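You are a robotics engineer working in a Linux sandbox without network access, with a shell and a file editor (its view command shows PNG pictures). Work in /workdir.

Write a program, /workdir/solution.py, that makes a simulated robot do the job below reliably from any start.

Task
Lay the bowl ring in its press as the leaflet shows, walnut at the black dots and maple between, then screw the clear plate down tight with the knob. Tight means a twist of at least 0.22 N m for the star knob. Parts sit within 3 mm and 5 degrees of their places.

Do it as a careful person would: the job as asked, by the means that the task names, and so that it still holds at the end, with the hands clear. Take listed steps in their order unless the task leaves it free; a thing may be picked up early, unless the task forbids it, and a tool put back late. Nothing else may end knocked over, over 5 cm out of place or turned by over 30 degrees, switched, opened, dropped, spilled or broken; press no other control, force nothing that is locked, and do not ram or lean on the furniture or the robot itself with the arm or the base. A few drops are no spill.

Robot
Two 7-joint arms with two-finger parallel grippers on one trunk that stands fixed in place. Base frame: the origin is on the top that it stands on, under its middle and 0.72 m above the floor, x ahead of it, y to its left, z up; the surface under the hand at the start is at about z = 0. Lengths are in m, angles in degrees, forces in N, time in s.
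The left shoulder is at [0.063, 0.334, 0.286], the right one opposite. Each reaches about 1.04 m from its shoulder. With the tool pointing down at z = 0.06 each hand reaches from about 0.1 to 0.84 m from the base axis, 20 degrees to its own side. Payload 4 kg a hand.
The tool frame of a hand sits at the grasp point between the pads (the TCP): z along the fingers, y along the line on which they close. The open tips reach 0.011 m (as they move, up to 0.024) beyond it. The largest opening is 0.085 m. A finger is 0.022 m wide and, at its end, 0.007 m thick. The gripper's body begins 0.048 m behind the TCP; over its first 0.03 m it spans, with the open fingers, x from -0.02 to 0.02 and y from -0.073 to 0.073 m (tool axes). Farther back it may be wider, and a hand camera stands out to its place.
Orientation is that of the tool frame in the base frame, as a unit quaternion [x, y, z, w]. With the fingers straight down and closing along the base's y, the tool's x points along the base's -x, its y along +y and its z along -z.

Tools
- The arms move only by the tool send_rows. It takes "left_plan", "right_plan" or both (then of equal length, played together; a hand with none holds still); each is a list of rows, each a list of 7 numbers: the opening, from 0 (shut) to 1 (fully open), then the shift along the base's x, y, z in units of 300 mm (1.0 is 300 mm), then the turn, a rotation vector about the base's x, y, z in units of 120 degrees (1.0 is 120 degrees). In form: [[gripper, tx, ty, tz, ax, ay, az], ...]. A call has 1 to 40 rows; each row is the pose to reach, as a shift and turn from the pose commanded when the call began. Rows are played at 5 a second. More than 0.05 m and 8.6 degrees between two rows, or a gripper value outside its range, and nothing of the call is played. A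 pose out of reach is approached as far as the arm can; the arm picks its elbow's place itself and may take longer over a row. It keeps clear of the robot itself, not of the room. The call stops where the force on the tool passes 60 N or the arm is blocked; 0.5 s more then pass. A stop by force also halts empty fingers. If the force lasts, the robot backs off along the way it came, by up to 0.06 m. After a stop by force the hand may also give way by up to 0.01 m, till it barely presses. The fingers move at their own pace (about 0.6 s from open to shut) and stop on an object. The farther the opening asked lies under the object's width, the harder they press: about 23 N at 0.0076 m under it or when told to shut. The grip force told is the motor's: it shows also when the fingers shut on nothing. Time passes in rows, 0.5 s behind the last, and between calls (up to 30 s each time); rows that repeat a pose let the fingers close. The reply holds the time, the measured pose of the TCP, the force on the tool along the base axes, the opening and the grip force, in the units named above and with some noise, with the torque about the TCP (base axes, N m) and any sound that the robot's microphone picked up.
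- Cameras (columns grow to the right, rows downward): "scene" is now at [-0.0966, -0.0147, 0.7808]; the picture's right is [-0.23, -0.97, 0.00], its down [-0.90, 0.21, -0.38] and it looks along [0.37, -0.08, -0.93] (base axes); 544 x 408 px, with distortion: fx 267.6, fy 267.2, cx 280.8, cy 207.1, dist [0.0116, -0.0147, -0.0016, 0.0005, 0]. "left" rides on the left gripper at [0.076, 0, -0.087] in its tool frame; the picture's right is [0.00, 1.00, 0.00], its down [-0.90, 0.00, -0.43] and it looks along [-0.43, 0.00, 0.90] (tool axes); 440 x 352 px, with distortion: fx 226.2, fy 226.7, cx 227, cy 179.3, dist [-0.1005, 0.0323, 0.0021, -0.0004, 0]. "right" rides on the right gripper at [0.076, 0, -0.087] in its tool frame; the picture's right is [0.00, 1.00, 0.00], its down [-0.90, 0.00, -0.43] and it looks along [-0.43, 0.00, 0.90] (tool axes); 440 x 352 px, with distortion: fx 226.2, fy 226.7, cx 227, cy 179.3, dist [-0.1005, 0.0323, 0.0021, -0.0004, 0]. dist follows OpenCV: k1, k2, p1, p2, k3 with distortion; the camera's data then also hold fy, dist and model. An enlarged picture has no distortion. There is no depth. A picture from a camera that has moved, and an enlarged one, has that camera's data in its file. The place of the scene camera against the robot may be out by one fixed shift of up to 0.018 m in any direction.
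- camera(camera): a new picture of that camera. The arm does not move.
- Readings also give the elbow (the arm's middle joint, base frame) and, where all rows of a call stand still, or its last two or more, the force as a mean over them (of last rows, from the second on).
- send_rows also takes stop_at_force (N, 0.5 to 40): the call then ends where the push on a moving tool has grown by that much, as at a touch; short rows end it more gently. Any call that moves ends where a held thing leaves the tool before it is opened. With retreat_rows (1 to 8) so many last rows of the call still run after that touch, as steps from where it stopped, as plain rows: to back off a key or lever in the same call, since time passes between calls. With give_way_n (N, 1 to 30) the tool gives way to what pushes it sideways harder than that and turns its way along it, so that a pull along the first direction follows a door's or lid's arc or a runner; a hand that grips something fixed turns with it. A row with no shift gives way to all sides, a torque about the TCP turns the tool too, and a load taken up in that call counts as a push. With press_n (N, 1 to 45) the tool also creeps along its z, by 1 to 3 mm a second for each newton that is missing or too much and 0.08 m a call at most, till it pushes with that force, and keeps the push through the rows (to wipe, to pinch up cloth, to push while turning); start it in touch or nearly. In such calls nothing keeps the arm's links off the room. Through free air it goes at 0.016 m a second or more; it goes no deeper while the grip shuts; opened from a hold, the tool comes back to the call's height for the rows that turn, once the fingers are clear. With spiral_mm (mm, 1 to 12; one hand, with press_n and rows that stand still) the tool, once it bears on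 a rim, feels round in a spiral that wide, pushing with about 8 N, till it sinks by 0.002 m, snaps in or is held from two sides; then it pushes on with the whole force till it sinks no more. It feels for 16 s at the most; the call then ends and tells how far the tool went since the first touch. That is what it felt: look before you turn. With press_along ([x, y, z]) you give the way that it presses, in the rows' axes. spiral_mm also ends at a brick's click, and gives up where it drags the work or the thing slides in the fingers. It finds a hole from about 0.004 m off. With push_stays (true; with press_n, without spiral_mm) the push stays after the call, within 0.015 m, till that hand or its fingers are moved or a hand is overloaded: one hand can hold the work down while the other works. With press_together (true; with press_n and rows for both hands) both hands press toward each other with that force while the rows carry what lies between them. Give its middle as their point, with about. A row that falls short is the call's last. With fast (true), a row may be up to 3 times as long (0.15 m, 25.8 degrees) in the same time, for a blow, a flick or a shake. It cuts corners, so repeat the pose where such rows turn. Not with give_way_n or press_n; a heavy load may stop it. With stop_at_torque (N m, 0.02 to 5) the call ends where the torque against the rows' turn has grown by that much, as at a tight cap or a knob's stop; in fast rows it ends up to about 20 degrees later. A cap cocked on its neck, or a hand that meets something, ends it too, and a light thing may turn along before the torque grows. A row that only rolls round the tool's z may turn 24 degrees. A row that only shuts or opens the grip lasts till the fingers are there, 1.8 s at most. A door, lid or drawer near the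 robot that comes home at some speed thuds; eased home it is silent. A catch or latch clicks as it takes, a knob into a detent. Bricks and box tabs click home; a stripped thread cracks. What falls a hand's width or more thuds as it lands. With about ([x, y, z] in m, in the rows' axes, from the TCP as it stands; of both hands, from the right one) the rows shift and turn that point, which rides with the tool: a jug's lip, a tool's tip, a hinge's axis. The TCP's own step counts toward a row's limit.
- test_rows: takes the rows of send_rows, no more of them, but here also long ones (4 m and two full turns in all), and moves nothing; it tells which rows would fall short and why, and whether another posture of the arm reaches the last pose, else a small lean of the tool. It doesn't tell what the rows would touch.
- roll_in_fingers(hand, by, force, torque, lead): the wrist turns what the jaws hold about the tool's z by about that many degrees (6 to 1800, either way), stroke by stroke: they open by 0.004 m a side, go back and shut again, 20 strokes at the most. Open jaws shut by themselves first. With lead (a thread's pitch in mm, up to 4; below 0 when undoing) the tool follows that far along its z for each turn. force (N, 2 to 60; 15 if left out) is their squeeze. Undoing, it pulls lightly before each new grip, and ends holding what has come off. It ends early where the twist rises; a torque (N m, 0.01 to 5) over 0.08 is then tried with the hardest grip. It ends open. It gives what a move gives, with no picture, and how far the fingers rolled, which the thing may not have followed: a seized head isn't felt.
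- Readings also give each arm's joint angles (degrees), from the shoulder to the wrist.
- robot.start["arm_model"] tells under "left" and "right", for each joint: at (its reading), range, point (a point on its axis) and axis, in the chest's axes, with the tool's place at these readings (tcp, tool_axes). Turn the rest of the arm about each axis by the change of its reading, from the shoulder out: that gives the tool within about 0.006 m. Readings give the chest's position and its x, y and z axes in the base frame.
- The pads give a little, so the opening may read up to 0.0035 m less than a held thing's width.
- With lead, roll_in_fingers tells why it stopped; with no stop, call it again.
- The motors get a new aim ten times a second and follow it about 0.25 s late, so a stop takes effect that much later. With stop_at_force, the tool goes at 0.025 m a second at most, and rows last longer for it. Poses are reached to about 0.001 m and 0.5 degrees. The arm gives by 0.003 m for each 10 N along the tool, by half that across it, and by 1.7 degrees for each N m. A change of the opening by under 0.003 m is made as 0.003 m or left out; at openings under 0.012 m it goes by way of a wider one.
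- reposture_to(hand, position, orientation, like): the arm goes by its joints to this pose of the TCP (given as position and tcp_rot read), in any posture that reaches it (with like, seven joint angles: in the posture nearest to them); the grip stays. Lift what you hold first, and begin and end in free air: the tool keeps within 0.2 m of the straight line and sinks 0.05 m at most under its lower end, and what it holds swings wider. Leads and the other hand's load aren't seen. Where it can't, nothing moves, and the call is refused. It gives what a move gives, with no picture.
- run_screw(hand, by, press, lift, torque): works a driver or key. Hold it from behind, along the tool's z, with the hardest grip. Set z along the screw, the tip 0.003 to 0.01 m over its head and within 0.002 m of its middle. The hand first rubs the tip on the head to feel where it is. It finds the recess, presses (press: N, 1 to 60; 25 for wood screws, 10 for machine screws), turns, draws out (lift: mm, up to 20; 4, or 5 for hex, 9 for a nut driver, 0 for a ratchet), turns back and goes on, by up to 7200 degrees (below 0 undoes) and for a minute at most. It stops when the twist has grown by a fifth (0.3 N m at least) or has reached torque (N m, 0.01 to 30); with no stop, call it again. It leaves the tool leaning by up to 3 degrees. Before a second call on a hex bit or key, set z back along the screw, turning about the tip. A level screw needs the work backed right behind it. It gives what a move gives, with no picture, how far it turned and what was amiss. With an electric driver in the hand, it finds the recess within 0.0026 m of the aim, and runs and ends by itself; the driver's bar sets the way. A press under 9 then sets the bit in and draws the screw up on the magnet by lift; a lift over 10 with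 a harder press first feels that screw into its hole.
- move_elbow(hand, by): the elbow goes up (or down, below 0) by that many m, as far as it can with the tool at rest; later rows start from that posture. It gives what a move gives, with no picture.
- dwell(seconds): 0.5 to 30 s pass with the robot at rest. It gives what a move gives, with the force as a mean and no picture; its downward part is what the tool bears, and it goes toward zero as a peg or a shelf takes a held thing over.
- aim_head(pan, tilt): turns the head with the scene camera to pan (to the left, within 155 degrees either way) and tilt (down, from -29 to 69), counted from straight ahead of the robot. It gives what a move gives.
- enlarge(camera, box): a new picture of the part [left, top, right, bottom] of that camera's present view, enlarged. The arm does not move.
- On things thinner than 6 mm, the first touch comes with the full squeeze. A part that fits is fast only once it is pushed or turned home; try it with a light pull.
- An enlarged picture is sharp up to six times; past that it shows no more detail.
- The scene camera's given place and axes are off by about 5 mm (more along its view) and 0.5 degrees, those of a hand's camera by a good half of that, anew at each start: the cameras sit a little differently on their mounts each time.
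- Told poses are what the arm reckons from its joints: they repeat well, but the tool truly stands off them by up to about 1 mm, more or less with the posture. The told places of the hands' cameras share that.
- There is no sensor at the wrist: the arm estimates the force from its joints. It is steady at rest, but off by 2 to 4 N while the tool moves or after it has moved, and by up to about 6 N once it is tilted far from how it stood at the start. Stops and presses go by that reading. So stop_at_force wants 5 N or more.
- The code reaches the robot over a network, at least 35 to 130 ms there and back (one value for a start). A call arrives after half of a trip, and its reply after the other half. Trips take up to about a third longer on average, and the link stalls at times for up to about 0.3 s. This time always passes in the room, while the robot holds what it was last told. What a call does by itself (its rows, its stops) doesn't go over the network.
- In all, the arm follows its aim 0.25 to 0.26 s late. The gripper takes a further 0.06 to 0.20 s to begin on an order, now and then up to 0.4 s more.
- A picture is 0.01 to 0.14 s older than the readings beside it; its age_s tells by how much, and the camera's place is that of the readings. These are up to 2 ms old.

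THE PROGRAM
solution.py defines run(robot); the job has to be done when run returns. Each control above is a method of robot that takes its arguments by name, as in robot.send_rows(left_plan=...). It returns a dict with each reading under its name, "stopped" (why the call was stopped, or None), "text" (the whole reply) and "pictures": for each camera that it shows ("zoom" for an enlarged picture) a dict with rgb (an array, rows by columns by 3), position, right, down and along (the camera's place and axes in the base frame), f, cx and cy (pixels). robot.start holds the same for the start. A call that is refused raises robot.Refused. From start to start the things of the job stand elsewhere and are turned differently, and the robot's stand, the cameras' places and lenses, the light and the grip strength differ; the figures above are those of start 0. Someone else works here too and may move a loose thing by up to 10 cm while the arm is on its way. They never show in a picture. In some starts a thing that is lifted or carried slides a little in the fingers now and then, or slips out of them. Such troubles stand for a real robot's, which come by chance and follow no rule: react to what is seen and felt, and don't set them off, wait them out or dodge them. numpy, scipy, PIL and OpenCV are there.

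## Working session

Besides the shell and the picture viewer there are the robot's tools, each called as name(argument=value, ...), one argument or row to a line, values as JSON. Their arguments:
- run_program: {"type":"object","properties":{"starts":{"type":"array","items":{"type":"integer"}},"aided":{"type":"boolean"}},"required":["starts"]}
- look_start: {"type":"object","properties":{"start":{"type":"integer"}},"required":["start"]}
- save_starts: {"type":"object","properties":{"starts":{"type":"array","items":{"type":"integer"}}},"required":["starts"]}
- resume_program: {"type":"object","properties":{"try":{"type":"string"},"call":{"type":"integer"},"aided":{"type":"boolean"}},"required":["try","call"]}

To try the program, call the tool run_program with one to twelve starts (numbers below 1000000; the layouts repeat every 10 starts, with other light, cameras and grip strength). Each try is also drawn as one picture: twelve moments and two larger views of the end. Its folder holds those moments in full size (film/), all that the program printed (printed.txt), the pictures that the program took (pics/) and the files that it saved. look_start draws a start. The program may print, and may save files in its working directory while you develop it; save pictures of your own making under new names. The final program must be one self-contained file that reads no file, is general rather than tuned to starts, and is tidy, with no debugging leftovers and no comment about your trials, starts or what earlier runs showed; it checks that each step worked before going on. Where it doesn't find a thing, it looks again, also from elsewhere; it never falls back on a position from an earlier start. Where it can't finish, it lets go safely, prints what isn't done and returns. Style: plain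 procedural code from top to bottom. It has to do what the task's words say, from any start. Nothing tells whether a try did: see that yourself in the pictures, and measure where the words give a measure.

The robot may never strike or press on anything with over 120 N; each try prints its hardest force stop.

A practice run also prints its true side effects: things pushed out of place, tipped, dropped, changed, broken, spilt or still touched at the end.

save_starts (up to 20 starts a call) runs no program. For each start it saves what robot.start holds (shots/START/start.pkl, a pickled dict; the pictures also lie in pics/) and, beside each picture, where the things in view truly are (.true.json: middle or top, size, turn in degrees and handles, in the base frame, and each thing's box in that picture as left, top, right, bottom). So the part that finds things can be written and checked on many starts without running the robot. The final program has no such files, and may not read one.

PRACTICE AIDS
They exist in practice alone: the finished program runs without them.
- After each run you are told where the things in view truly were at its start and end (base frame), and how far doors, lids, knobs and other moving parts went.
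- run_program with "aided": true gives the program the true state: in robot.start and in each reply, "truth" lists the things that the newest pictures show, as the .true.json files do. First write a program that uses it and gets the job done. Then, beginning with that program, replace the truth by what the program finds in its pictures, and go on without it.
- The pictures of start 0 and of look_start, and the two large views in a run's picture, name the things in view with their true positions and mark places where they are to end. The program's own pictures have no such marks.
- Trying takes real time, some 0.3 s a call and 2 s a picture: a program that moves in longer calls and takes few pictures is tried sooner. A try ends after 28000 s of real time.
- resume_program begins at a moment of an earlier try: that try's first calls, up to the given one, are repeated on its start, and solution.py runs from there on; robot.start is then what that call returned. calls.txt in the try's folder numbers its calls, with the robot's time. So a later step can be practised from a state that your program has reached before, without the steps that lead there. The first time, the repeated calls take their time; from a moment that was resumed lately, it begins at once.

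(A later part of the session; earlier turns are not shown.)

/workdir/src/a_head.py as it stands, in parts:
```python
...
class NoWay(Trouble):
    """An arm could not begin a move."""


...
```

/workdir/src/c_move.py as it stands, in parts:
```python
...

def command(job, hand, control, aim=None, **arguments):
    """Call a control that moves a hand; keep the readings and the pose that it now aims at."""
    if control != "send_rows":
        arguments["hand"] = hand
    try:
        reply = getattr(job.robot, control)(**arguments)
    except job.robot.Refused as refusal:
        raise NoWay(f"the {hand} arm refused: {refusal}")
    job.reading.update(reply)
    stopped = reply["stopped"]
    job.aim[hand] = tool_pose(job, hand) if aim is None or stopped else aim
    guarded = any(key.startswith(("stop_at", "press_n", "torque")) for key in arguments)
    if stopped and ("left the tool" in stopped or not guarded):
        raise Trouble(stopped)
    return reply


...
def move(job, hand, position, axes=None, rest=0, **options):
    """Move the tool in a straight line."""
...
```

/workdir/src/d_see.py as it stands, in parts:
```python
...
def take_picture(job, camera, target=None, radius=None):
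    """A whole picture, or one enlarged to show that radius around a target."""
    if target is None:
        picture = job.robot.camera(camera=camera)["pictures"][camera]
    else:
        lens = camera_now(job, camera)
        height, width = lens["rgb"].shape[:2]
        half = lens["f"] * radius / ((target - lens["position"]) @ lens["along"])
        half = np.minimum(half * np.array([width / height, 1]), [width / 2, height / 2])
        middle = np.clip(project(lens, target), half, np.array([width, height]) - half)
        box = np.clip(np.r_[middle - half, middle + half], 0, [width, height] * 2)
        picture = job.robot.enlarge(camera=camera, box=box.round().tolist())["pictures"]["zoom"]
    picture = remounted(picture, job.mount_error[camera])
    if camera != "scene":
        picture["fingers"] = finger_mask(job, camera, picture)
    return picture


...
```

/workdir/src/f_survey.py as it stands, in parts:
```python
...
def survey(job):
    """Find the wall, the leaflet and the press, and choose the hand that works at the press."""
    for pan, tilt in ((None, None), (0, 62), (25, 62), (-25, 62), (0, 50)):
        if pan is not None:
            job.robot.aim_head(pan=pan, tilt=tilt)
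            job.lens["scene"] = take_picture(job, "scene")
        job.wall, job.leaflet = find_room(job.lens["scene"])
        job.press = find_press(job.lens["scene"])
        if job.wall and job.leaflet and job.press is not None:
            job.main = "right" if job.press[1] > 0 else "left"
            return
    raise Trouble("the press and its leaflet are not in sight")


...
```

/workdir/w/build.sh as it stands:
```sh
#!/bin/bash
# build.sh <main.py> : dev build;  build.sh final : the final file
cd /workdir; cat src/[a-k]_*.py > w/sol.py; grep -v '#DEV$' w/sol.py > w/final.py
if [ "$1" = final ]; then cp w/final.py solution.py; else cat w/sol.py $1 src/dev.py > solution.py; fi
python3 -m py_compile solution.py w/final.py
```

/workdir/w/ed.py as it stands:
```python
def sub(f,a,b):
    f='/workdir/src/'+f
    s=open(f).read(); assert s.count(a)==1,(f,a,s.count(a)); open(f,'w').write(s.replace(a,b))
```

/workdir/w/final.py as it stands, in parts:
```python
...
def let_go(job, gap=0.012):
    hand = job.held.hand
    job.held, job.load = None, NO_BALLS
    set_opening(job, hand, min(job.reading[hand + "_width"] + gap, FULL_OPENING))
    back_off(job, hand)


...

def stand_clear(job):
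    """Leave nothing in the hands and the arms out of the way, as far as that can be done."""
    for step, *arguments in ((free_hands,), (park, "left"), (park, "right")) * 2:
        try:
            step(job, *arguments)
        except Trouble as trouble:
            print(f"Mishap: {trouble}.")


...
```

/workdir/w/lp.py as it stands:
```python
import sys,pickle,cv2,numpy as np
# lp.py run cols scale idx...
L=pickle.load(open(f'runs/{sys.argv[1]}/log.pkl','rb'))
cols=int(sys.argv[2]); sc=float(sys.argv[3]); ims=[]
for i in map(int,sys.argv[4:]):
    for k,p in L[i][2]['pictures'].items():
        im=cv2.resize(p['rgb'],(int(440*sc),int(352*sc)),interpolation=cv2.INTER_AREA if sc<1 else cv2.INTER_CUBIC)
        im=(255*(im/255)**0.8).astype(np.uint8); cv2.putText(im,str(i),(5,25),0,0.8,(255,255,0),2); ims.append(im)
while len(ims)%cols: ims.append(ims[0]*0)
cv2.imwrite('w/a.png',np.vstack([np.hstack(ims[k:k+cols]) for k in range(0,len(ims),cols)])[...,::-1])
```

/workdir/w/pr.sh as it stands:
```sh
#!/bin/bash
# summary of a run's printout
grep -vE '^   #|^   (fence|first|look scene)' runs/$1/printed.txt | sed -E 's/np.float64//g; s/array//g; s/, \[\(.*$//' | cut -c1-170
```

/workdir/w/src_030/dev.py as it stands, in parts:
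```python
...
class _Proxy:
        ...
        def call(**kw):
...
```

```bash
cd /workdir; cat > /tmp/e2.py <<'E'
import sys,re; sys.path.insert(0,'w')
from ed import sub
sub('c_move.py','''def command(job, hand, control, aim=None, **arguments):
''','''def call(job, control, **arguments):
    try:
        return getattr(job.robot, control)(**arguments)
    except job.robot.Refused as refusal:
        raise NoWay(f"{control} was refused: {refusal}")


def command(job, hand, control, aim=None, **arguments):
''')
sub('c_move.py','''    try:
        reply = getattr(job.robot, control)(**arguments)
    except job.robot.Refused as refusal:
        raise NoWay(f"the {hand} arm refused: {refusal}")
    job.reading''','''    reply = call(job, control, **arguments)
    job.reading''')
sub('a_head.py','"""An arm could not begin a move."""','"""The robot could not begin what was asked."""')
sub('d_see.py','job.robot.camera(camera=camera)["pictures"][camera]','call(job, "camera", camera=camera)["pictures"][camera]')
sub('d_see.py','job.robot.enlarge(camera=camera, box=box.round().tolist())["pictures"]["zoom"]','call(job, "enlarge", camera=camera, box=box.round().tolist())["pictures"]["zoom"]')
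sub('f_survey.py','job.robot.aim_head(pan=pan, tilt=tilt)','call(job, "aim_head", pan=pan, tilt=tilt)')
sub('j_main.py','''def stand_clear(job):
    """Leave nothing in the hands and the arms out of the way, as far as that can be done."""
    for step, *arguments in ((free_hands,), (park, "left"), (park, "right")) * 2:
''','''def put_down_here(job):
    """Lower what is still held onto whatever lies below, and let go."""
    if job.held:
        hand = job.held.hand
        move(job, hand, job.aim[hand][0] * [1, 1, 0], stop_at_force=6)
        let_go(job)


def stand_clear(job):
    """Leave nothing in the hands and the arms out of the way, as far as that can be done."""
    for step, *arguments in ((free_hands,), (put_down_here,), (park, "left"), (park, "right")) * 2:
''')
E
python3 /tmp/e2.py; w/build.sh src/x0.py; awk 'length>100{print FNR": "length}' w/final.py
```

```text
(no output)
```

run_program(
  starts=[25,17,9],
)

```text
start 25: the program ran to its end; ended at 922 s after 344 calls; force stops 0; side effects: none; picture: runs/031_start25/film.png
truly, at the start (base frame, m): walnut segment middle [0.454, 0.139, 0.011], turned 50.0 degrees; maple segment middle [0.16, -0.042, 0.011], turned -91.0 degrees; walnut segment middle [0.446, -0.12, 0.011], turned -165.0 degrees; maple segment middle [0.135, 0.232, 0.011], turned 1.0 degrees; walnut segment middle [0.319, 0.309, 0.011], turned 18.0 degrees; maple segment middle [0.109, -0.115, 0.011], turned -87.0 degrees; walnut segment middle [0.357, 0.035, 0.011], turned 149.0 degrees; maple segment middle [0.154, 0.165, 0.011], turned -129.0 degrees; press plate middle [0.356, 0.444, 0.014], turned 109.0 degrees; star knob middle [0.454, 0.02, 0.012], turned 125.0 degrees; long walnut strip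 middle [0.57, 0.65, 0.011], turned -22.0 degrees; bowl ring leaflet middle [0.622, 0.121, 0.133], turned -96.0 degrees
truly, at the end (base frame, m): walnut segment middle [0.361, 0.15, 0.029], turned -90.0 degrees; maple segment middle [0.275, 0.114, 0.029], turned 135.0 degrees; walnut segment middle [0.31, 0.1, 0.029], turned 180.0 degrees; maple segment middle [0.275, 0.185, 0.029], turned 45.0 degrees; walnut segment middle [0.31, 0.2, 0.029], turned 0.0 degrees; maple segment middle [0.346, 0.114, 0.029], turned -135.0 degrees; walnut segment middle [0.26, 0.149, 0.029], turned 90.0 degrees; maple segment middle [0.346, 0.185, 0.029], turned -45.0 degrees; press plate middle [0.31, 0.15, 0.054], turned 32.0 degrees; star knob middle [0.31, 0.15, 0.08], turned -104.0 degrees
 -118]
   #323 send_ 722.9s r [0.3103, 0.15, 0.1248] [0.2, 0.4, 1.1] 0.0636 0.0 [92, 51, 58, 83, -45, 70, -118]
   #324 repos 730.0s r [0.1261, 0.1384, 0.2404] [0.3, 1.5, 0.2] 0.0636 0.1 [88, 25, 10, 86, -4, 68, 5]
   #325 repos 737.0s r [0.3117, 0.1492, 0.125] [0.4, 0.8, 0.3] 0.0636 0.1 [60, 41, -2, 81, 1, 57, 126]
   #326 enlarge 
   gap knob [0.     0.     0.0048] 14.2 0.69
   #327 send_ 739.0s r [0.3114, 0.1492, 0.1052] [0.7, 1.1, 0.4] 0.0636 0.1 [60, 42, -2, 82, 2, 55, 126]
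   #328 roll_ 805.6s r [0.3107, 0.1489, 0.1035] [-0.5, 0.9, -0.4] 0.0636 0.1 [82, 46, 37, 84, -31, 59, -158] fingers rolled: 1030.0 strokes: 6 [0.04, 0.05, 0.02]
   #329 roll_ 867.3s r [0.309, 0.1492, 0.102] [0.0, 0.1, 0.5] 0.0636 0.1 [83, 46, 37, 84, -30, 58, -170] fingers rolled: 730.0 strokes: 5 [0.08, 0.16, 0.2]
   #330 roll_ 889.1s r [0.3098, 0.1494, 0.1027] [0.7, 0.2, 0.6] 0.0636 0.1 [59, 42, -4, 83, 4, 53, -34] fingers rolled: 11.0 strokes: 2 stopped: the twist at the wrist rose to the torque asked for [-0.03, 0.13, 0.08]
   #331 send_ 890.1s r [0.3098, 0.149, 0.1248] [0.6, 0.9, -0.1] 0.0636 0.0 [59, 40, -5, 82, 4, 56, -34]
   #332 send_ 891.4s r [0.3098, 0.149, 0.125] [0.6, 0.7, 0.1] 0.0636 0.1 [59, 40, -5, 82, 4, 56, -34]
   #333 repos 900.4s r [0.3117, 0.1493, 0.1249] [0.6, 0.2, 0.1] 0.0636 0.0 [60, 41, -2, 81, 2, 57, 126]
   #334 enlarge 
   gap knob [ 0.      0.     -0.0022] 35.2 0.67
   #335 send_ 902.7s r [0.3123, 0.1492, 0.0981] [1.1, 1.1, 1.2] 0.0636 0.1 [61, 43, -1, 83, 1, 53, 126]
   #336 send_ 904.1s r [0.3124, 0.1493, 0.0986] [0.4, 1.2, -0.8] 0.0636 0.1 [62, 43, 1, 83, -1, 53, 116]
   #337 send_ 905.7s r [0.3124, 0.1494, 0.0982] [-0.1, 0.7, 0.8] 0.0424 24.5 [62, 43, 1, 83, -1, 53, 116]
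   #338 send_ 908.5s r [0.3115, 0.1492, 0.0983] [-0.7, -0.9, 0.5] 0.0428 25.1 [68, 43, 11, 83, -9, 54, 84]
   twist 0.6799999999999999
   #339 send_ 910.0s r [0.3119, 0.1491, 0.0981] [0.4, -0.4, 0.9] 0.0636 0.1 [68, 43, 11, 83, -10, 54, 83]
   #340 send_ 911.1s r [0.3116, 0.1487, 0.1257] [0.8, 0.6, 0.2] 0.0636 0.0 [68, 41, 11, 81, -9, 58, 83]
   #341 enlarge 
   gap knob [-0.0001 -0.0001 -0.0016] 15.5 0.69
The ring is laid and the plate is screwed down tight.
   #342 repos 914.0s r [0.4783, -0.0419, 0.1689] [-1.0, 1.3, 0.3] 0.0636 0.0 [50, 35, 26, 86, -17, 62, 53]
   #343 repos 917.6s r [0.1587, -0.4043, 0.2665] [1.5, 0.2, 0.8] 0.0636 0.1 [-9, -26, 14, 132, 6, 74, 19]
   #344 repos 922.0s r [0.0596, -0.6927, 0.268] [0.6, 1.1, 0.1] 0.0636 0.1 [-85, 10, 5, 103, -1, 67, 1]
real 1061

start 17: the program ran to its end; ended at 845 s after 336 calls; force stops 0; side effects: none; picture: runs/031_start17/film.png
truly, at the start (base frame, m): walnut segment middle [0.274, 0.35, 0.011], turned 169.0 degrees; maple segment middle [0.458, 0.178, 0.011], turned 149.0 degrees; walnut segment middle [0.126, -0.122, 0.011], turned -17.0 degrees; maple segment middle [0.466, 0.282, 0.011], turned -75.0 degrees; walnut segment middle [0.182, 0.436, 0.011], turned -75.0 degrees; maple segment middle [0.379, -0.165, 0.011], turned -23.0 degrees; walnut segment middle [0.455, -0.162, 0.011], turned 59.0 degrees; maple segment middle [0.351, 0.294, 0.011], turned -61.0 degrees; press plate middle [0.326, 0.457, 0.014], turned -89.0 degrees; star knob middle [0.212, -0.072, 0.012], turned 29.0 degrees; bowl ring leaflet middle [0.608, 0.053, 0.133], turned -88.0 degrees; long walnut strip middle [0.57, 0.65, 0.011], turned -22.0 degrees
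truly, at the end (base frame, m): walnut segment middle [0.36, 0.15, 0.029], turned -90.0 degrees; maple segment middle [0.274, 0.186, 0.029], turned 45.0 degrees; walnut segment middle [0.31, 0.2, 0.029], turned 0.0 degrees; maple segment middle [0.274, 0.116, 0.029], turned 135.0 degrees; walnut segment middle [0.308, 0.1, 0.029], turned 180.0 degrees; maple segment middle [0.345, 0.115, 0.029], turned -135.0 degrees; walnut segment middle [0.26, 0.151, 0.029], turned 90.0 degrees; maple segment middle [0.345, 0.186, 0.029], turned -45.0 degrees; press plate middle [0.31, 0.15, 0.054], turned -127.0 degrees; star knob middle [0.31, 0.15, 0.079], turned 116.0 degrees
315 enlarge 
   gap knob [ 0.0001 -0.0006  0.0046] 2.2 0.7
   #316 send_ 659.6s r [0.3085, 0.1498, 0.1049] [0.4, 0.7, 0.4] 0.0637 0.0 [61, 42, -1, 82, 1, 54, 126]
   #317 roll_ 726.0s r [0.3097, 0.1499, 0.1021] [0.0, 1.0, 0.1] 0.0627 0.0 [83, 46, 38, 84, -31, 59, -158] fingers rolled: 1030.0 strokes: 6 [-0.17, 0.06, -0.03]
   #318 roll_ 786.0s r [0.3097, 0.15, 0.1012] [0.2, 0.1, -0.7] 0.0621 0.1 [83, 46, 37, 84, -30, 59, -169] fingers rolled: 730.0 strokes: 5 [0.1, 0.07, -0.09]
   #319 roll_ 807.9s r [0.3097, 0.1498, 0.1011] [1.7, 2.1, 0.6] 0.0624 0.1 [60, 43, -3, 82, 3, 54, -39] fingers rolled: 17.0 strokes: 2 stopped: the twist at the wrist rose to the torque asked for [-0.39, 0.43, -0.09]
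   #320 send_ 808.9s r [0.3093, 0.1504, 0.1254] [1.3, 1.2, 0.1] 0.0624 0.0 [60, 41, -3, 81, 2, 57, -39]
   #321 send_ 810.0s r [0.3092, 0.15, 0.1249] [1.2, 1.3, 0.0] 0.0624 0.1 [60, 41, -3, 81, 2, 57, -39]
   #322 repos 819.1s r [0.3091, 0.15, 0.1244] [0.2, 0.6, -0.3] 0.0624 0.0 [61, 41, -1, 81, 1, 57, 126]
   #323 enlarge 
   gap knob [ 0.0001 -0.0006 -0.0012] 10.0 0.72
   #324 send_ 821.1s r [0.3088, 0.15, 0.0992] [0.4, 0.4, 0.6] 0.0624 0.0 [61, 42, -2, 83, 1, 53, 126]
   #325 send_ 822.2s r [0.3091, 0.1499, 0.0992] [0.4, 0.5, 0.8] 0.0624 0.1 [62, 42, 0, 83, 0, 53, 116]
   #326 send_ 823.8s r [0.309, 0.1499, 0.0993] [0.4, -0.3, 0.5] 0.0419 31.5 [62, 42, 0, 83, 0, 53, 115]
   #327 send_ 826.3s r [0.3093, 0.1501, 0.0992] [2.2, 2.8, 0.6] 0.0424 31.6 [68, 43, 11, 83, -9, 54, 83]
   twist 0.23
   #328 send_ 827.7s r [0.3093, 0.1501, 0.0991] [1.4, 0.6, 0.7] 0.0632 0.0 [68, 43, 11, 83, -9, 54, 83]
   #329 send_ 828.8s r [0.309, 0.149, 0.0989] [1.1, 0.9, 0.7] 0.0632 0.2 [71, 43, 15, 83, -13, 54, 73]
   #330 send_ 830.4s r [0.3092, 0.1501, 0.0993] [-1.0, -0.1, 1.2] 0.0424 31.5 [71, 43, 15, 83, -13, 54, 73]
   #331 send_ 832.9s r [0.3095, 0.1499, 0.0992] [3.8, 1.7, 0.9] 0.0429 32.2 [76, 44, 24, 83, -20, 56, 40]
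   twist 0.7100000000000001
   #332 send_ 834.9s r [0.3088, 0.1497, 0.099] [0.6, 0.5, -0.2] 0.0637 0.0 [76, 44, 24, 84, -20, 56, 39]
   #333 send_ 835.8s r [0.3087, 0.1499, 0.1252] [1.1, 1.1, 0.2] 0.0637 0.0 [77, 42, 26, 82, -20, 59, 39]
   #334 enlarge 
   gap knob [-0.0006  0.     -0.0006] -3.6 0.67
The ring is laid and the plate is screwed down tight.
   #335 repos 841.7s r [0.3141, -0.2659, 0.2017] [0.4, 0.4, 0.5] 0.0637 0.1 [-26, 4, -41, 125, 3, 51, 29]
   #336 repos 845.2s r [0.0595, -0.6919, 0.2678] [0.6, 1.1, 0.1] 0.0637 0.1 [-87, 10, 2, 103, 0, 67, 1]
real 951

start 9: the program ran to its end; ended at 808 s after 316 calls; force stops 0; side effects: none; picture: runs/031_start9/film.png
truly, at the start (base frame, m): walnut segment middle [0.185, 0.305, 0.011], turned 141.0 degrees; maple segment middle [0.061, -0.091, 0.011], turned -153.0 degrees; walnut segment middle [0.345, 0.088, 0.011], turned -57.0 degrees; maple segment middle [0.241, 0.403, 0.011], turned 61.0 degrees; walnut segment middle [0.027, 0.207, 0.011], turned -44.0 degrees; maple segment middle [0.348, 0.013, 0.011], turned -45.0 degrees; walnut segment middle [0.178, -0.252, 0.011], turned -127.0 degrees; maple segment middle [0.355, 0.243, 0.011], turned -69.0 degrees; press plate middle [0.361, 0.472, 0.014], turned -94.0 degrees; star knob middle [0.245, -0.023, 0.012], turned -19.0 degrees; bowl ring leaflet middle [0.505, 0.055, 0.133], turned -93.0 degrees; long walnut strip middle [0.47, 0.65, 0.011], turned -22.0 degrees
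truly, at the end (base frame, m): walnut segment middle [0.16, 0.15, 0.029], turned 90.0 degrees; maple segment middle [0.246, 0.115, 0.029], turned -135.0 degrees; walnut segment middle [0.26, 0.15, 0.029], turned -90.0 degrees; maple segment middle [0.174, 0.115, 0.029], turned 135.0 degrees; walnut segment middle [0.21, 0.2, 0.029], turned 0.0 degrees; maple segment middle [0.175, 0.186, 0.029], turned 44.0 degrees; walnut segment middle [0.21, 0.1, 0.029], turned 180.0 degrees; maple segment middle [0.245, 0.185, 0.029], turned -45.0 degrees; press plate middle [0.21, 0.149, 0.054], turned 122.0 degrees; star knob middle [0.21, 0.15, 0.08], turned -123.0 degrees
 608.5s r [0.2093, 0.1496, 0.125] [-0.2, 0.1, -1.0] 0.0544 0.2 [106, 48, 60, 92, -44, 66, -105]
   #296 send_ 610.0s r [0.2093, 0.1499, 0.1254] [0.3, 0.2, -0.5] 0.0634 0.0 [106, 48, 60, 92, -44, 66, -105]
   #297 repos 614.1s r [0.227, 0.1659, 0.159] [-0.7, -0.1, 0.3] 0.0634 0.0 [84, 37, 22, 83, -15, 62, -41]
   #298 repos 623.8s r [0.2094, 0.1496, 0.1252] [0.5, -0.2, 0.7] 0.0634 0.1 [71, 36, -2, 90, 1, 53, 136]
   #299 enlarge 
   gap knob [ 0.0003 -0.0005  0.0044] 5.4 0.69
   #300 send_ 625.8s r [0.2092, 0.1495, 0.1048] [-0.6, 0.5, -0.5] 0.0634 0.0 [71, 38, -2, 91, 2, 50, 135]
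   #301 roll_ 690.9s r [0.209, 0.1505, 0.1016] [-0.5, 1.1, -0.3] 0.0634 0.0 [80, 39, 12, 91, -10, 50, -74] fingers rolled: 940.0 strokes: 6 [-0.11, -0.11, 0.05]
   #302 roll_ 753.4s r [0.2097, 0.1499, 0.0994] [-1.1, -0.3, 0.9] 0.0634 0.1 [93, 42, 35, 93, -29, 54, -168] fingers rolled: 830.0 strokes: 6 [-0.01, -0.24, 0.05]
   #303 roll_ 775.1s r [0.2094, 0.1498, 0.0987] [-2.8, 0.7, -0.4] 0.0626 0.1 [67, 39, -8, 91, 6, 49, -34] fingers rolled: 11.0 strokes: 2 stopped: the twist at the wrist rose to the torque asked for [-0.17, -0.34, -0.04]
   #304 send_ 776.2s r [0.2091, 0.1497, 0.1255] [-1.6, 0.0, 1.1] 0.0626 0.1 [66, 37, -8, 90, 5, 53, -33]
   #305 send_ 777.4s r [0.2091, 0.1496, 0.125] [-1.4, 0.0, 1.3] 0.0626 0.0 [66, 37, -8, 89, 5, 53, -33]
   #306 repos 786.8s r [0.2097, 0.1491, 0.1247] [-1.1, -0.9, 0.8] 0.0626 0.0 [70, 36, -2, 90, 1, 52, 136]
   #307 enlarge 
   gap knob [ 0.0002 -0.0003 -0.0014] 23.2 0.68
   #308 send_ 789.0s r [0.2095, 0.1495, 0.0985] [-1.5, -0.6, 0.3] 0.0626 0.1 [70, 39, -2, 91, 2, 49, 135]
   #309 send_ 790.2s r [0.2096, 0.1494, 0.0995] [-2.0, -0.2, 0.1] 0.0626 0.1 [73, 38, 1, 91, -1, 49, 126]
   #310 send_ 791.9s r [0.2095, 0.1501, 0.0997] [-2.3, -0.3, 3.5] 0.0428 42.5 [73, 38, 1, 91, -1, 49, 126]
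   #311 send_ 794.5s r [0.2087, 0.1505, 0.0996] [0.7, 5.4, 0.4] 0.0421 42.2 [79, 38, 11, 92, -9, 49, 95]
   twist 1.29
   #312 send_ 796.1s r [0.2094, 0.1489, 0.0988] [-0.6, 0.4, 0.1] 0.0637 0.2 [79, 38, 11, 92, -10, 49, 93]
   #313 send_ 797.2s r [0.2091, 0.1489, 0.1244] [-2.0, 0.3, -0.1] 0.0637 0.2 [80, 36, 12, 91, -9, 53, 93]
   #314 enlarge 
   gap knob [ 0.      0.     -0.0022] -2.9 0.68
The ring is laid and the plate is screwed down tight.
   #315 repos 802.6s r [0.2371, -0.3008, 0.2851] [0.1, 1.5, -0.9] 0.0637 0.1 [6, -16, -1, 124, 0, 72, 12]
   #316 repos 807.5s r [0.0601, -0.6924, 0.2682] [-0.3, 1.2, -0.5] 0.0637 0.2 [-86, 9, 4, 103, 0, 67, 1]
real 918
```

```bash
cd /workdir; for r in 031_start25 031_start17 031_start9; do echo == $r; w/pr.sh $r | grep -v "^   slot\|^   look\|depth"; done; grep -l ">> stop" runs/*/printed.txt; for f in $(grep -l ">> stop" runs/*/printed.txt); do grep -A0 ">>\|stopped" $f | cut -c1-220; done
```

```text
== 031_start25
calibrated 4 [0.31184, 0.14922, -0.06833, -0.00017, -0.00022, 0.00223, -0.00126, 0.00026, 0.00013] 0.91
grasp walnut right 0 [-0.51 -0.86  0.  ] 0.028 False 5.4 12.0
   set aside at [ 0.35  -0.02   0.011] [0. 0. 1.]
grasp walnut right 0 [ 0.78 -0.63 -0.  ] 0.028 True 0.0 1.7
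grasp walnut right 0 [ 0.3  -0.95 -0.  ] 0.028 True 0.0 1.1
grasp walnut right 0 [-0.51 -0.86  0.  ] 0.028 True 0.0 1.2
grasp walnut right 0 [ 0.28 -0.96  0.  ] 0.028 True 0.0 2.7
Mishap: the walnut was not between the fingers.
grasp walnut right 0 [ 0.35 -0.94  0.  ] 0.028 True 0.0 1.6
grasp maple right 0 [ 0.78 -0.63  0.  ] 0.028 True 0.0 1.6
grasp maple right 0 [ 0.02 -1.   -0.  ] 0.028 True 0.0 3.5
grasp maple right 0 [ 1.   -0.01  0.  ] 0.028 True 0.0 1.4
grasp maple left 0 [-1.   -0.06 -0.  ] 0.028 False 0.0 8.0
   set aside at [ 0.17  -0.04   0.011] [0. 0. 1.]
Mishap: stopped (left hand): the held thing left the tool; the commanded pose is now the measured one.
stray maple [0.256 0.205 0.042] [ 0.2  -0.98 -0.03] -18.2
grasp maple right 0 [0.99 0.17 0.  ] 0.022 False 0.0 6.6
   set aside at [ 0.21  -0.06   0.017] [-0.57  0.    0.82]
grasp maple right 52 [ 0. -1. -0.] 0.052 False 6.7 23.6
Mishap: the maple is no longer there.
grasp maple right 0 [-0.33 -0.94  0.  ] 0.028 True 0.0 1.6
grasp plate left 0 [1.   0.04 0.  ] 0.036 False 0.0 7.3
   set aside at [ 0.37  -0.06   0.019] [0. 0. 1.]
grasp plate right 0 [0.48 0.88 0.  ] 0.036 True 0.0 0.5
   plate at -0.0004
   gap plate [ 0.0001  0.0002 -0.0004] 0.1 0.61
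grasp knob right 0 [0.63 0.77 0.  ] 0.043 True 0.0 0.1
   knob at 0.001
   gap knob [0.     0.     0.0048] 14.2 0.69
   gap knob [ 0.      0.     -0.0022] 35.2 0.67
   twist 0.6799999999999999
   gap knob [-0.0001 -0.0001 -0.0016] 15.5 0.69
The ring is laid and the plate is screwed down tight.
real 1061
== 031_start17
calibrated 4 [0.30895, 0.14994, -0.15783, 0.00166, 0.00209, -0.0005, -0.00269, 0.0003, 3e-05] 0.65
grasp walnut left 13 [ 0.21  0.98 -0.  ] 0.028 False 0.0 9.7
   set aside at [0.25  0.32  0.011] [0. 0. 1.]
grasp walnut right 0 [-0.2  -0.98  0.  ] 0.028 True 0.0 2.0
grasp walnut left 0 [-0.31 -0.95 -0.  ] 0.028 False 0.0 7.6
   set aside at [ 0.15  -0.02   0.011] [0. 0. 1.]
grasp walnut right 0 [-0.29 -0.96 -0.  ] 0.028 True 0.0 1.8
grasp walnut right 0 [-0.86  0.51  0.  ] 0.028 True 0.0 0.9
grasp walnut right 13 [0.97 0.26 0.  ] 0.028 False 0.0 8.2
   set aside at [0.23  0.32  0.011] [0. 0. 1.]
grasp walnut right 0 [ 0.91 -0.42  0.  ] 0.028 True 0.0 1.0
grasp maple right 0 [-0.87 -0.49 -0.  ] 0.028 True 0.0 0.6
grasp maple right 0 [ 0.52  0.85 -0.  ] 0.028 True 0.0 1.9
grasp maple left 0 [-0.96 -0.27 -0.  ] 0.028 False 0.0 9.5
   set aside at [0.45  0.    0.011] [-0. -0.  1.]
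grasp maple right 0 [ 0.91 -0.41 -0.  ] 0.028 True 0.0 2.1
grasp maple right 0 [0.4  0.92 0.  ] 0.028 True 0.0 2.5
grasp plate left 0 [-1.   -0.01 -0.  ] 0.036 False 0.0 7.4
   set aside at [ 0.37  -0.06   0.019] [-0. -0.  1.]
grasp plate right 0 [ 0.58  0.81 -0.  ] 0.036 True 0.0 0.4
   plate at -0.0002
   gap plate [-0.0004 -0.0007 -0.0016] -12.1 0.64
grasp knob right 0 [0.03 1.   0.  ] 0.043 True 0.0 0.2
   knob at 0.0012
   gap knob [ 0.0001 -0.0006  0.0046] 2.2 0.7
   gap knob [ 0.0001 -0.0006 -0.0012] 10.0 0.72
   twist 0.23
   twist 0.7100000000000001
   gap knob [-0.0006  0.     -0.0006] -3.6 0.67
The ring is laid and the plate is screwed down tight.
real 951
== 031_start9
calibrated 4 [0.20936, 0.14923, -0.20027, 0.00144, -0.00108, 0.00734, 0.0003, 0.00081, -2e-05] 1.22
grasp walnut right 0 [0.84 0.54 0.  ] 0.028 True 0.0 1.5
grasp walnut right 26 [ 0.64  0.77 -0.  ] 0.028 False 0.0 9.2
   set aside at [ 0.15  -0.04   0.011] [0. 0. 1.]
grasp walnut right 0 [-0.69 -0.72 -0.  ] 0.028 True 0.0 4.3
grasp walnut right 0 [ 0.01 -1.    0.  ] 0.028 True 0.0 2.0
grasp walnut right 26 [-0.81  0.59 -0.  ] 0.028 False 0.0 9.6
   set aside at [ 0.31  -0.16   0.011] [0. 0. 1.]
grasp walnut right 0 [1.   0.05 0.  ] 0.028 True 0.0 1.8
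grasp maple right 0 [-0.93 -0.36 -0.  ] 0.028 True 0.0 0.8
grasp maple right 0 [-0.7  -0.71 -0.  ] 0.028 True 0.0 1.0
grasp maple right 13 [ 0.88 -0.48 -0.  ] 0.028 False 0.0 7.6
   set aside at [0.23  0.32  0.011] [0. 0. 1.]
grasp maple right 0 [ 0.87 -0.49 -0.  ] 0.028 True 0.0 1.0
grasp maple left 13 [ 0.45 -0.89  0.  ] 0.028 False 0.0 11.8
   set aside at [ 0.17  -0.04   0.011] [0. 0. 1.]
grasp maple right 0 [-0.45  0.89 -0.  ] 0.028 True 0.0 1.6
grasp plate left 0 [-0.5  -0.86 -0.  ] 0.036 False 0.0 7.3
   set aside at [ 0.37  -0.26   0.019] [0. 0. 1.]
grasp plate right 0 [ 0.96 -0.29  0.  ] 0.036 True 0.0 0.4
   plate at -0.0006
   gap plate [-0.0004  0.     -0.0001] -7.7 0.62
grasp knob right 0 [ 0.45 -0.89 -0.  ] 0.043 True 0.0 0.2
   knob at 0.0013
   gap knob [ 0.0003 -0.0005  0.0044] 5.4 0.69
   gap knob [ 0.0002 -0.0003 -0.0014] 23.2 0.68
   twist 1.29
   gap knob [ 0.      0.     -0.0022] -2.9 0.68
The ring is laid and the plate is screwed down tight.
real 918
runs/023_start5/printed.txt
>> open [0.15, -0.51, -0.08] 0.1 [(41.0, [0.04, 0.068]), (-102.0, [0.068, 0.091])]
--
>> idle [0.03, -0.52, -0.01] 0.0 [(41.0, [0.04, 0.068]), (-102.0, [0.068, 0.091])]
--
>> shut [-0.35, -0.38, 0.01] 30.9 [(41.0, [0.04, 0.068]), (-102.0, [0.068, 0.091])]
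   #3 send_ 1268.7s r [0.31, 0.1496, 0.0985] [-3.3, -0.9, 0.0] 0.0415 31.2 [63, 42, 1, 83, -1, 53, 115] stopped in row 3 (right hand): the torque grew by the amount asked; the commanded pose is now the measured one
>> stop 0.3 [0.6, -0.56, -0.3] 31.2 [(41.0, [0.04, 0.068]), (-107.0, [0.068, 0.091])]
--
>> open [0.23, -0.45, -0.01] 0.1 [(41.0, [0.04, 0.068]), (-107.0, [0.068, 0.091])]
--
>> idle [0.41, -0.5, -0.09] 0.0 [(41.0, [0.04, 0.068]), (-107.0, [0.068, 0.091])]
--
>> shut [0.81, -0.74, -0.03] 30.4 [(41.0, [0.04, 0.068]), (-107.0, [0.068, 0.091])]
   #7 send_ 1274.5s r [0.3095, 0.1501, 0.0985] [-2.3, -0.5, -0.7] 0.0429 30.5 [64, 42, 3, 83, -2, 53, 107] stopped in row 2 (right hand): the torque grew by the amount asked; the commanded pose is now the measured one
>> stop 0.4 [0.21, -0.57, -0.48] 30.5 [(41.0, [0.04, 0.068]), (-109.0, [0.068, 0.091])]
--
>> open [0.24, -0.49, -0.03] 0.1 [(41.0, [0.04, 0.068]), (-109.0, [0.068, 0.091])]
--
>> idle [0.37, -0.28, -0.06] 0.1 [(41.0, [0.04, 0.068]), (-109.0, [0.068, 0.091])]
--
>> shut [0.82, -0.39, -0.01] 31.1 [(41.0, [0.04, 0.068]), (-109.0, [0.068, 0.091])]
   #11 send_ 1279.8s r [0.309, 0.1506, 0.0983] [-2.2, -3.2, 1.1] 0.0429 31.9 [65, 43, 5, 83, -4, 53, 98] stopped in row 3 (right hand): the torque grew by the amount asked; the commanded pose is now the measured one
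>> stop 0.5 [0.86, -0.32, -0.52] 31.9 [(41.0, [0.04, 0.068]), (-107.0, [0.068, 0.091])]
--
>> open [0.33, -0.17, -0.08] 0.0 [(41.0, [0.04, 0.068]), (-107.0, [0.068, 0.091])]
--
>> idle [0.39, -0.47, 0.02] 0.2 [(41.0, [0.04, 0.068]), (-107.0, [0.068, 0.091])]
--
>> shut [-0.15, -0.27, -0.03] 30.3 [(41.0, [0.04, 0.068]), (-107.0, [0.068, 0.091])]
   #15 send_ 1285.1s r [0.3085, 0.151, 0.0984] [-2.0, -1.1, 2.6] 0.0415 31.0 [67, 43, 7, 83, -6, 54, 88] stopped in row 3 (right hand): the torque grew by the amount asked; the commanded pose is now the measured one
>> stop 0.5 [0.06, -0.07, -0.48] 31.0 [(41.0, [0.04, 0.068]), (-109.0, [0.068, 0.091])]
--
>> open [0.49, -0.43, -0.09] 0.1 [(41.0, [0.04, 0.068]), (-109.0, [0.068, 0.091])]
--
>> idle [0.35, -0.37, -0.1] 0.0 [(41.0, [0.04, 0.068]), (-109.0, [0.068, 0.091])]
--
>> shut [0.79, -0.82, -0.05] 30.5 [(41.0, [0.04, 0.068]), (-109.0, [0.068, 0.091])]
   #19 send_ 1290.8s r [0.3086, 0.1513, 0.0987] [-3.7, -1.0, 1.1] 0.0429 31.2 [68, 43, 9, 83, -8, 54, 80] stopped in row 2 (right hand): the torque grew by the amount asked; the commanded pose is now the measured one
>> stop 0.6 [0.44, -0.88, -0.38] 31.2 [(41.0, [0.04, 0.068]), (-110.0, [0.068, 0.091])]
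--
>> open [0.05, -0.53, -0.03] 0.1 [(41.0, [0.04, 0.068]), (-110.0, [0.068, 0.091])]
--
>> idle [-0.09, -0.4, 0.01] 0.1 [(41.0, [0.04, 0.068]), (-110.0, [0.068, 0.091])]
--
>> shut [-0.25, -0.29, 0.11] 31.0 [(41.0, [0.04, 0.068]), (-110.0, [0.068, 0.091])]
   #23 send_ 1297.5s r [0.3094, 0.152, 0.099] [-1.6, 0.6, 2.0] 0.0415 27.2 [70, 43, 14, 83, -12, 54, 60] stopped in row 7 (right hand): the torque grew by the amount asked; the commanded pose is now the measured one
>> stop 0.6 [0.16, -0.59, -0.46] 27.2 [(41.0, [0.04, 0.068]), (-112.0, [0.068, 0.091])]
--
>> open [0.08, -0.54, -0.05] 0.1 [(41.0, [0.04, 0.068]), (-112.0, [0.068, 0.091])]
--
>> idle [-0.01, -0.23, 0.07] 0.0 [(41.0, [0.04, 0.068]), (-112.0, [0.068, 0.091])]
--
>> shut [0.13, -0.79, -0.05] 30.9 [(41.0, [0.04, 0.068]), (-112.0, [0.068, 0.091])]
--
>> stop 2 [-0.1, -0.47, 0.63] 28.8 [(41.0, [0.04, 0.068]), (-116.0, [0.068, 0.091])]
--
>> open [-0.08, -0.53, 0.01] 0.0 [(41.0, [0.04, 0.068]), (-116.0, [0.068, 0.091])]
--
>> idle [0.08, -0.4, 0.06] 0.1 [(41.0, [0.04, 0.068]), (-116.0, [0.068, 0.091])]
--
>> shut [-0.11, -0.74, -0.38] 31.1 [(41.0, [0.04, 0.068]), (-116.0, [0.068, 0.091])]
--
>> stop 2 [0.37, -0.34, 0.73] 31.0 [(41.0, [0.04, 0.068]), (-120.0, [0.068, 0.091])]
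--
>> open [0.32, -0.37, -0.04] 0.0 [(41.0, [0.04, 0.068]), (-120.0, [0.068, 0.091])]
```

```bash
cd /workdir; grep -n -B14 -A12 "not between" runs/031_start25/printed.txt | cut -c1-200; echo; grep -n -B22 -A14 "no longer there" runs/031_start25/printed.txt | cut -c1-220
```

```text
127-   depth 0.0072
128-   #89 send_ 171.1s r [0.2613, 0.1501, 0.0533] [-1.0, 0.8, 4.4] 0.028 24.8 [68, 44, 2, 89, -2, 45, -155]
129-   #90 send_ 173.0s r [0.2612, 0.15, 0.0532] [1.2, 1.2, 0.0] 0.034 0.1 [68, 44, 2, 89, -2, 45, -155]
130-   #91 send_ 174.4s r [0.2626, 0.1494, 0.1226] [0.5, 2.0, 0.3] 0.034 0.0 [68, 38, 3, 86, -2, 54, -155]
131-grasp walnut right 0 [ 0.28 -0.96  0.  ] 0.028 True 0.0 2.7
132-   #92 send_ 175.9s r [0.2626, 0.1494, 0.1226] [0.6, 2.0, 0.7] 0.0408 0.0 [68, 38, 3, 86, -2, 54, -155]
133-   #93 repos 184.0s r [0.4542, -0.1257, 0.1246] [1.0, 1.6, 0.4] 0.0408 0.0 [27, 30, 0, 102, 0, 47, -11]
134-   #94 enlarge 
135-   look right walnut [ 0.447 -0.122] ('walnut', array([ 0.4474, -0.121 ,  0.011 ]), np.float64(-164.6), array([0., 0., 1.]), np.float64(0.67), [('walnut', 0.37)])
136-   #95 send_ 185.9s r [0.4471, -0.1213, 0.0598] [1.8, 0.5, 1.2] 0.0408 0.0 [28, 37, 0, 106, 0, 36, -13]
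137-   #96 send_ 187.6s r [0.4469, -0.1213, 0.0341] [1.4, 0.7, 0.0] 0.0408 0.1 [28, 40, 0, 107, 0, 33, -13]
138-   #97 send_ 189.3s r [0.4481, -0.1211, 0.034] [1.5, 0.4, 0.2] 0.0128 0.0 [28, 40, 0, 107, 0, 33, -13]
139-   #98 send_ 190.8s r [0.4481, -0.1211, 0.034] [1.6, 0.3, -0.1] 0.0248 0.1 [28, 40, 0, 107, 0, 33, -13]
140-   #99 send_ 192.4s r [0.4475, -0.1212, 0.1252] [0.1, 0.4, -0.3] 0.0248 0.0 [28, 30, 0, 103, 0, 46, -13]
141:Mishap: the walnut was not between the fingers.
142-   #100 repos 196.6s r [0.2827, -0.6982, 0.1408] [2.0, 1.4, -1.2] 0.0248 0.0 [-46, 28, 18, 104, -11, 49, -6]
143-   #101 repos 199.2s r [0.0599, -0.6929, 0.2676] [0.7, -0.4, -0.2] 0.0248 0.1 [-87, 10, 2, 102, 0, 67, 0]
144-   #102 camera 
145-   #103 enlarge 
146-   look scene walnut [ 0.403 -0.209] ('walnut', array([ 0.4053, -0.2076,  0.011 ]), np.float64(-159.7), array([0., 0., 1.]), np.float64(0.67), [('walnut', 0.42)])
147-   #104 enlarge 
148-   look scene walnut [0.637 0.627] None
149-   look scene walnut [0.674 0.615] None
150-grasp walnut right 0 [ 0.35 -0.94  0.  ] 0.028 True 0.0 1.6
151-   #105 send_ 201.8s r [0.0599, -0.6929, 0.2676] [0.8, -0.1, 0.0] 0.0408 0.2 [-87, 10, 2, 102, 0, 67, 0]
152-   #106 repos 205.3s r [0.1485, -0.6086, 0.1512] [-0.1, -0.4, 0.8] 0.0408 0.1 [-29, 15, 52, 128, -18, 43, 0]
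153-   #107 repos 208.5s r [0.4055, -0.207, 0.1253] [0.4, 0.3, 0.2] 0.0408 0.0 [20, 22, 1, 116, 0, 40, 2]

296-   #217 send_ 449.2s r [0.2382, -0.0228, 0.0628] [0.1, 1.5, 2.1] 0.0352 0.0 [58, 30, -1, 122, 1, 28, 36]
297-   #218 send_ 450.9s r [0.2384, -0.0226, 0.0363] [0.5, 1.3, 1.3] 0.0352 0.0 [58, 33, -1, 123, 1, 23, 36]
298-   #219 send_ 453.1s r [0.2384, -0.0226, 0.0366] [0.6, 1.0, 1.8] 0.022 24.3 [58, 33, -1, 123, 1, 23, 36]
299-   #220 send_ 454.6s r [0.2384, -0.0224, 0.0486] [0.9, 0.4, -0.4] 0.022 24.9 [58, 32, -1, 122, 1, 25, 36]
300-   #221 send_ 456.3s r [0.2379, -0.0228, 0.135] [0.7, 0.2, 0.4] 0.022 24.5 [57, 20, -2, 117, 1, 41, 36]
301-   #222 camera 
302-   set aside at [ 0.21  -0.06   0.017] [-0.57  0.    0.82]
303-   #223 repos 461.9s r [0.2705, 0.004, 0.2141] [0.1, 1.8, 0.3] 0.022 24.5 [52, 17, -6, 103, 2, 58, -2]
304-   #224 repos 467.2s r [0.2173, -0.0426, 0.1277] [-1.2, 3.0, -0.3] 0.022 24.2 [64, 56, 0, 76, 2, 102, -86]
305-   #225 send_ 468.9s r [0.2172, -0.0429, 0.0499] [-2.6, 2.0, -0.9] 0.022 24.6 [64, 64, 0, 75, 2, 94, -87]
306-   #226 send_ 470.8s r [0.2167, -0.0429, 0.0296] [-3.1, 2.4, 1.0] 0.022 24.7 [64, 66, 1, 75, 2, 93, -87] stopped in row 2 (right hand): the force on the tool changed by as much as was asked; the commanded pose now li
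307-   #227 send_ 472.4s r [0.2163, -0.0447, 0.0324] [-3.9, -2.5, 8.2] 0.0452 0.0 [64, 66, 1, 75, 2, 93, -87]
308-   #228 send_ 474.5s r [0.2552, 0.0505, 0.1003] [-2.6, 2.3, -0.6] 0.046 0.0 [64, 71, 0, 45, 3, 117, -87] right hand out of reach, approached as far as the arm can: row 7 (row 7: joint 6 at its end (1 is at the should
309-grasp maple right 52 [ 0. -1. -0.] 0.052 False 6.7 23.6
310-   #229 send_ 476.2s r [0.255, 0.0506, 0.1003] [-2.7, 2.3, -0.6] 0.0648 0.0 [64, 71, 0, 45, 3, 117, -87]
311-   #230 repos 509.7s r [0.1405, 0.0803, 0.237] [0.7, 0.0, 0.5] 0.0648 0.0 [54, 22, -33, 96, 13, 65, -110]
312-   #231 repos 512.7s r [0.0152, -0.1322, 0.2134] [1.5, 0.7, 1.1] 0.0648 0.1 [12, -25, -61, 131, -24, 63, -94]
313-   #232 repos 514.9s r [-0.1289, -0.1606, 0.2283] [1.9, 1.3, -0.5] 0.0648 0.0 [44, -10, -81, 122, -11, 59, -117]
314-   #233 repos 520.3s r [-0.3011, -0.0958, 0.2446] [1.2, 0.5, 1.3] 0.0648 0.0 [147, 19, 0, 94, 0, 66, -135]
315-   #234 repos 523.2s r [-0.2311, 0.0494, 0.1246] [0.0, -2.1, 3.3] 0.0648 0.0 [144, 64, 1, 54, 27, 105, -147]
316-   #235 enlarge 
317-   look right maple [-0.127  0.048] ('maple', array([-0.1339,  0.0617,  0.014 ]), np.float64(-241.4), array([ 1., -0.,  0.]), np.float64(0.28), [('maple', 0.24), ('maple', 0.21)])
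318:Mishap: the maple is no longer there.
319-   #236 repos 534.4s r [-0.1654, -0.3281, 0.2806] [1.1, 1.2, 0.4] 0.0648 0.1 [102, -20, -54, 118, -16, 73, -89]
320-   #237 repos 537.8s r [0.0668, -0.1907, 0.2525] [-0.5, 2.1, -0.2] 0.0648 0.0 [72, -21, -8, 132, -3, 68, -37]
321-   #238 repos 542.0s r [0.1212, -0.5041, 0.2158] [2.2, 0.6, -0.2] 0.0648 0.1 [-1, -22, 50, 135, 19, 60, -13]
322-   #239 repos 546.7s r [0.0601, -0.6927, 0.2672] [0.4, 1.0, 0.7] 0.0648 0.1 [-87, 10, 3, 102, 0, 67, 0]
323-   #240 camera 
324-   #241 enlarge 
325-   look scene maple [ 0.218 -0.055] ('maple', array([ 0.2168, -0.0554,  0.011 ]), np.float64(-199.2), array([0., 0., 1.]), np.float64(0.73), [])
326-   #242 enlarge 
327-   look scene walnut [0.639 0.627] None
328-   look scene walnut [0.679 0.614] None
329-grasp maple right 0 [-0.33 -0.94  0.  ] 0.028 True 0.0 1.6
330-   #243 send_ 549.1s r [0.0603, -0.6925, 0.2675] [0.4, 1.1, 0.8] 0.0408 0.1 [-87, 10, 3, 103, 0, 67, 0]
331-   #244 repos 553.7s r [0.1897, -0.4405, 0.2846] [1.4, -0.8, 1.2] 0.0408 0.1 [-62, -18, -14, 124, -4, 73, -72]
332-   #245 repos 559.8s r [0.2164, -0.0553, 0.1248] [1.1, 0.6, 1.3] 0.0408 0.1 [58, 17, -1, 125, 0, 36, -79]
```

```bash
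cd /workdir; grep -n "look scene" runs/031_start25/printed.txt | cut -c1-200; grep -n -B1 "look scene maple \[-0" runs/031_start25/printed.txt | head -3
```

```text
16:   look scene maple [ 0.111 -0.12 ] ('maple', array([ 0.1096, -0.1209,  0.011 ]), np.float64(-86.4), array([0., 0., 1.]), np.float64(0.63), [('maple', 0.43)])
17:   look scene maple [ 0.164 -0.046] None
19:   look scene maple [0.134 0.234] ('maple', array([0.1354, 0.2325, 0.011 ]), np.float64(0.9), array([0., 0., 1.]), np.float64(0.65), [('maple', 0.45)])
20:   look scene maple [0.156 0.163] None
22:   look scene maple [0.134 0.234] None
23:   look scene maple [0.156 0.163] ('maple', array([0.1547, 0.1643, 0.011 ]), np.float64(-128.8), array([0., 0., 1.]), np.float64(0.7), [('maple', 0.41)])
25:   look scene maple [ 0.113 -0.119] None
26:   look scene maple [ 0.164 -0.046] ('maple', array([ 0.161 , -0.0463,  0.011 ]), np.float64(-90.8), array([0., 0., 1.]), np.float64(0.66), [])
28:   look scene walnut [0.32  0.312] ('walnut', array([0.3231, 0.3114, 0.011 ]), np.float64(17.5), array([0., 0., 1.]), np.float64(0.69), [('walnut', 0.42), ('walnut', 0.38)])
29:   look scene plate [0.364 0.445] None
31:   look scene walnut [0.362 0.031] ('walnut', array([0.3621, 0.0323, 0.011 ]), np.float64(-210.9), array([0., 0., 1.]), np.float64(0.66), [])
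32:   look scene walnut [0.443 0.131] None
33:   look scene knob [0.458 0.016] None
35:   look scene plate [0.363 0.453] ('plate', array([0.36  , 0.4496, 0.019 ]), np.float64(-87.6), array([0., 0., 1.]), np.float64(0.69), [('maple', 0.29)])
37:   look scene walnut [ 0.452 -0.127] ('walnut', array([ 0.4548, -0.1258,  0.011 ]), np.float64(-163.8), array([0., 0., 1.]), np.float64(0.68), [('walnut', 0.33), ('walnut', 0.39), ('walnut', 0.44)]
39:   look scene walnut [0.46 0.14] ('walnut', array([0.4613, 0.1381, 0.011 ]), np.float64(50.8), array([0., 0., 1.]), np.float64(0.66), [('walnut', 0.35)])
41:   look scene walnut [0.375 0.028] None
42:   look scene walnut [0.458 0.132] None
43:   look scene knob [0.464 0.017] ('knob', array([0.4616, 0.0171, 0.0165]), np.float64(-84.4), array([0., 0., 1.]), np.float64(0.67), [('knob', 0.31), ('knob', 0.64), ('knob', 0.64), ('knob', 0.62),
45:   look scene walnut [0.635 0.628] None
46:   look scene walnut [0.674 0.615] None
146:   look scene walnut [ 0.403 -0.209] ('walnut', array([ 0.4053, -0.2076,  0.011 ]), np.float64(-159.7), array([0., 0., 1.]), np.float64(0.67), [('walnut', 0.42)])
148:   look scene walnut [0.637 0.627] None
149:   look scene walnut [0.674 0.615] None
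287:   look scene maple [-0.117  0.048] ('maple', array([-0.1086,  0.0536,  0.014 ]), np.float64(-241.1), array([ 1., -0.,  0.]), np.float64(0.45), [('maple', 0.36), ('maple', 0.36)])
289:   look scene maple [ 0.24  -0.024] ('maple', array([ 0.2408, -0.026 ,  0.014 ]), np.float64(-80.4), array([-1.,  0.,  0.]), np.float64(0.55), [('maple', 0.43), ('maple', 0.44)])
325:   look scene maple [ 0.218 -0.055] ('maple', array([ 0.2168, -0.0554,  0.011 ]), np.float64(-199.2), array([0., 0., 1.]), np.float64(0.73), [])
327:   look scene walnut [0.639 0.627] None
328:   look scene walnut [0.679 0.614] None
286-   #211 enlarge 
287:   look scene maple [-0.117  0.048] ('maple', array([-0.1086,  0.0536,  0.014 ]), np.float64(-241.1), array([ 1., -0.,  0.]), np.float64(0.45), [('maple', 0.36), ('maple', 0.36)])
```

```bash
cd /workdir; python3 w/lp.py 031_start25 3 1.3 210 211 235
```

```text
(no output)
```

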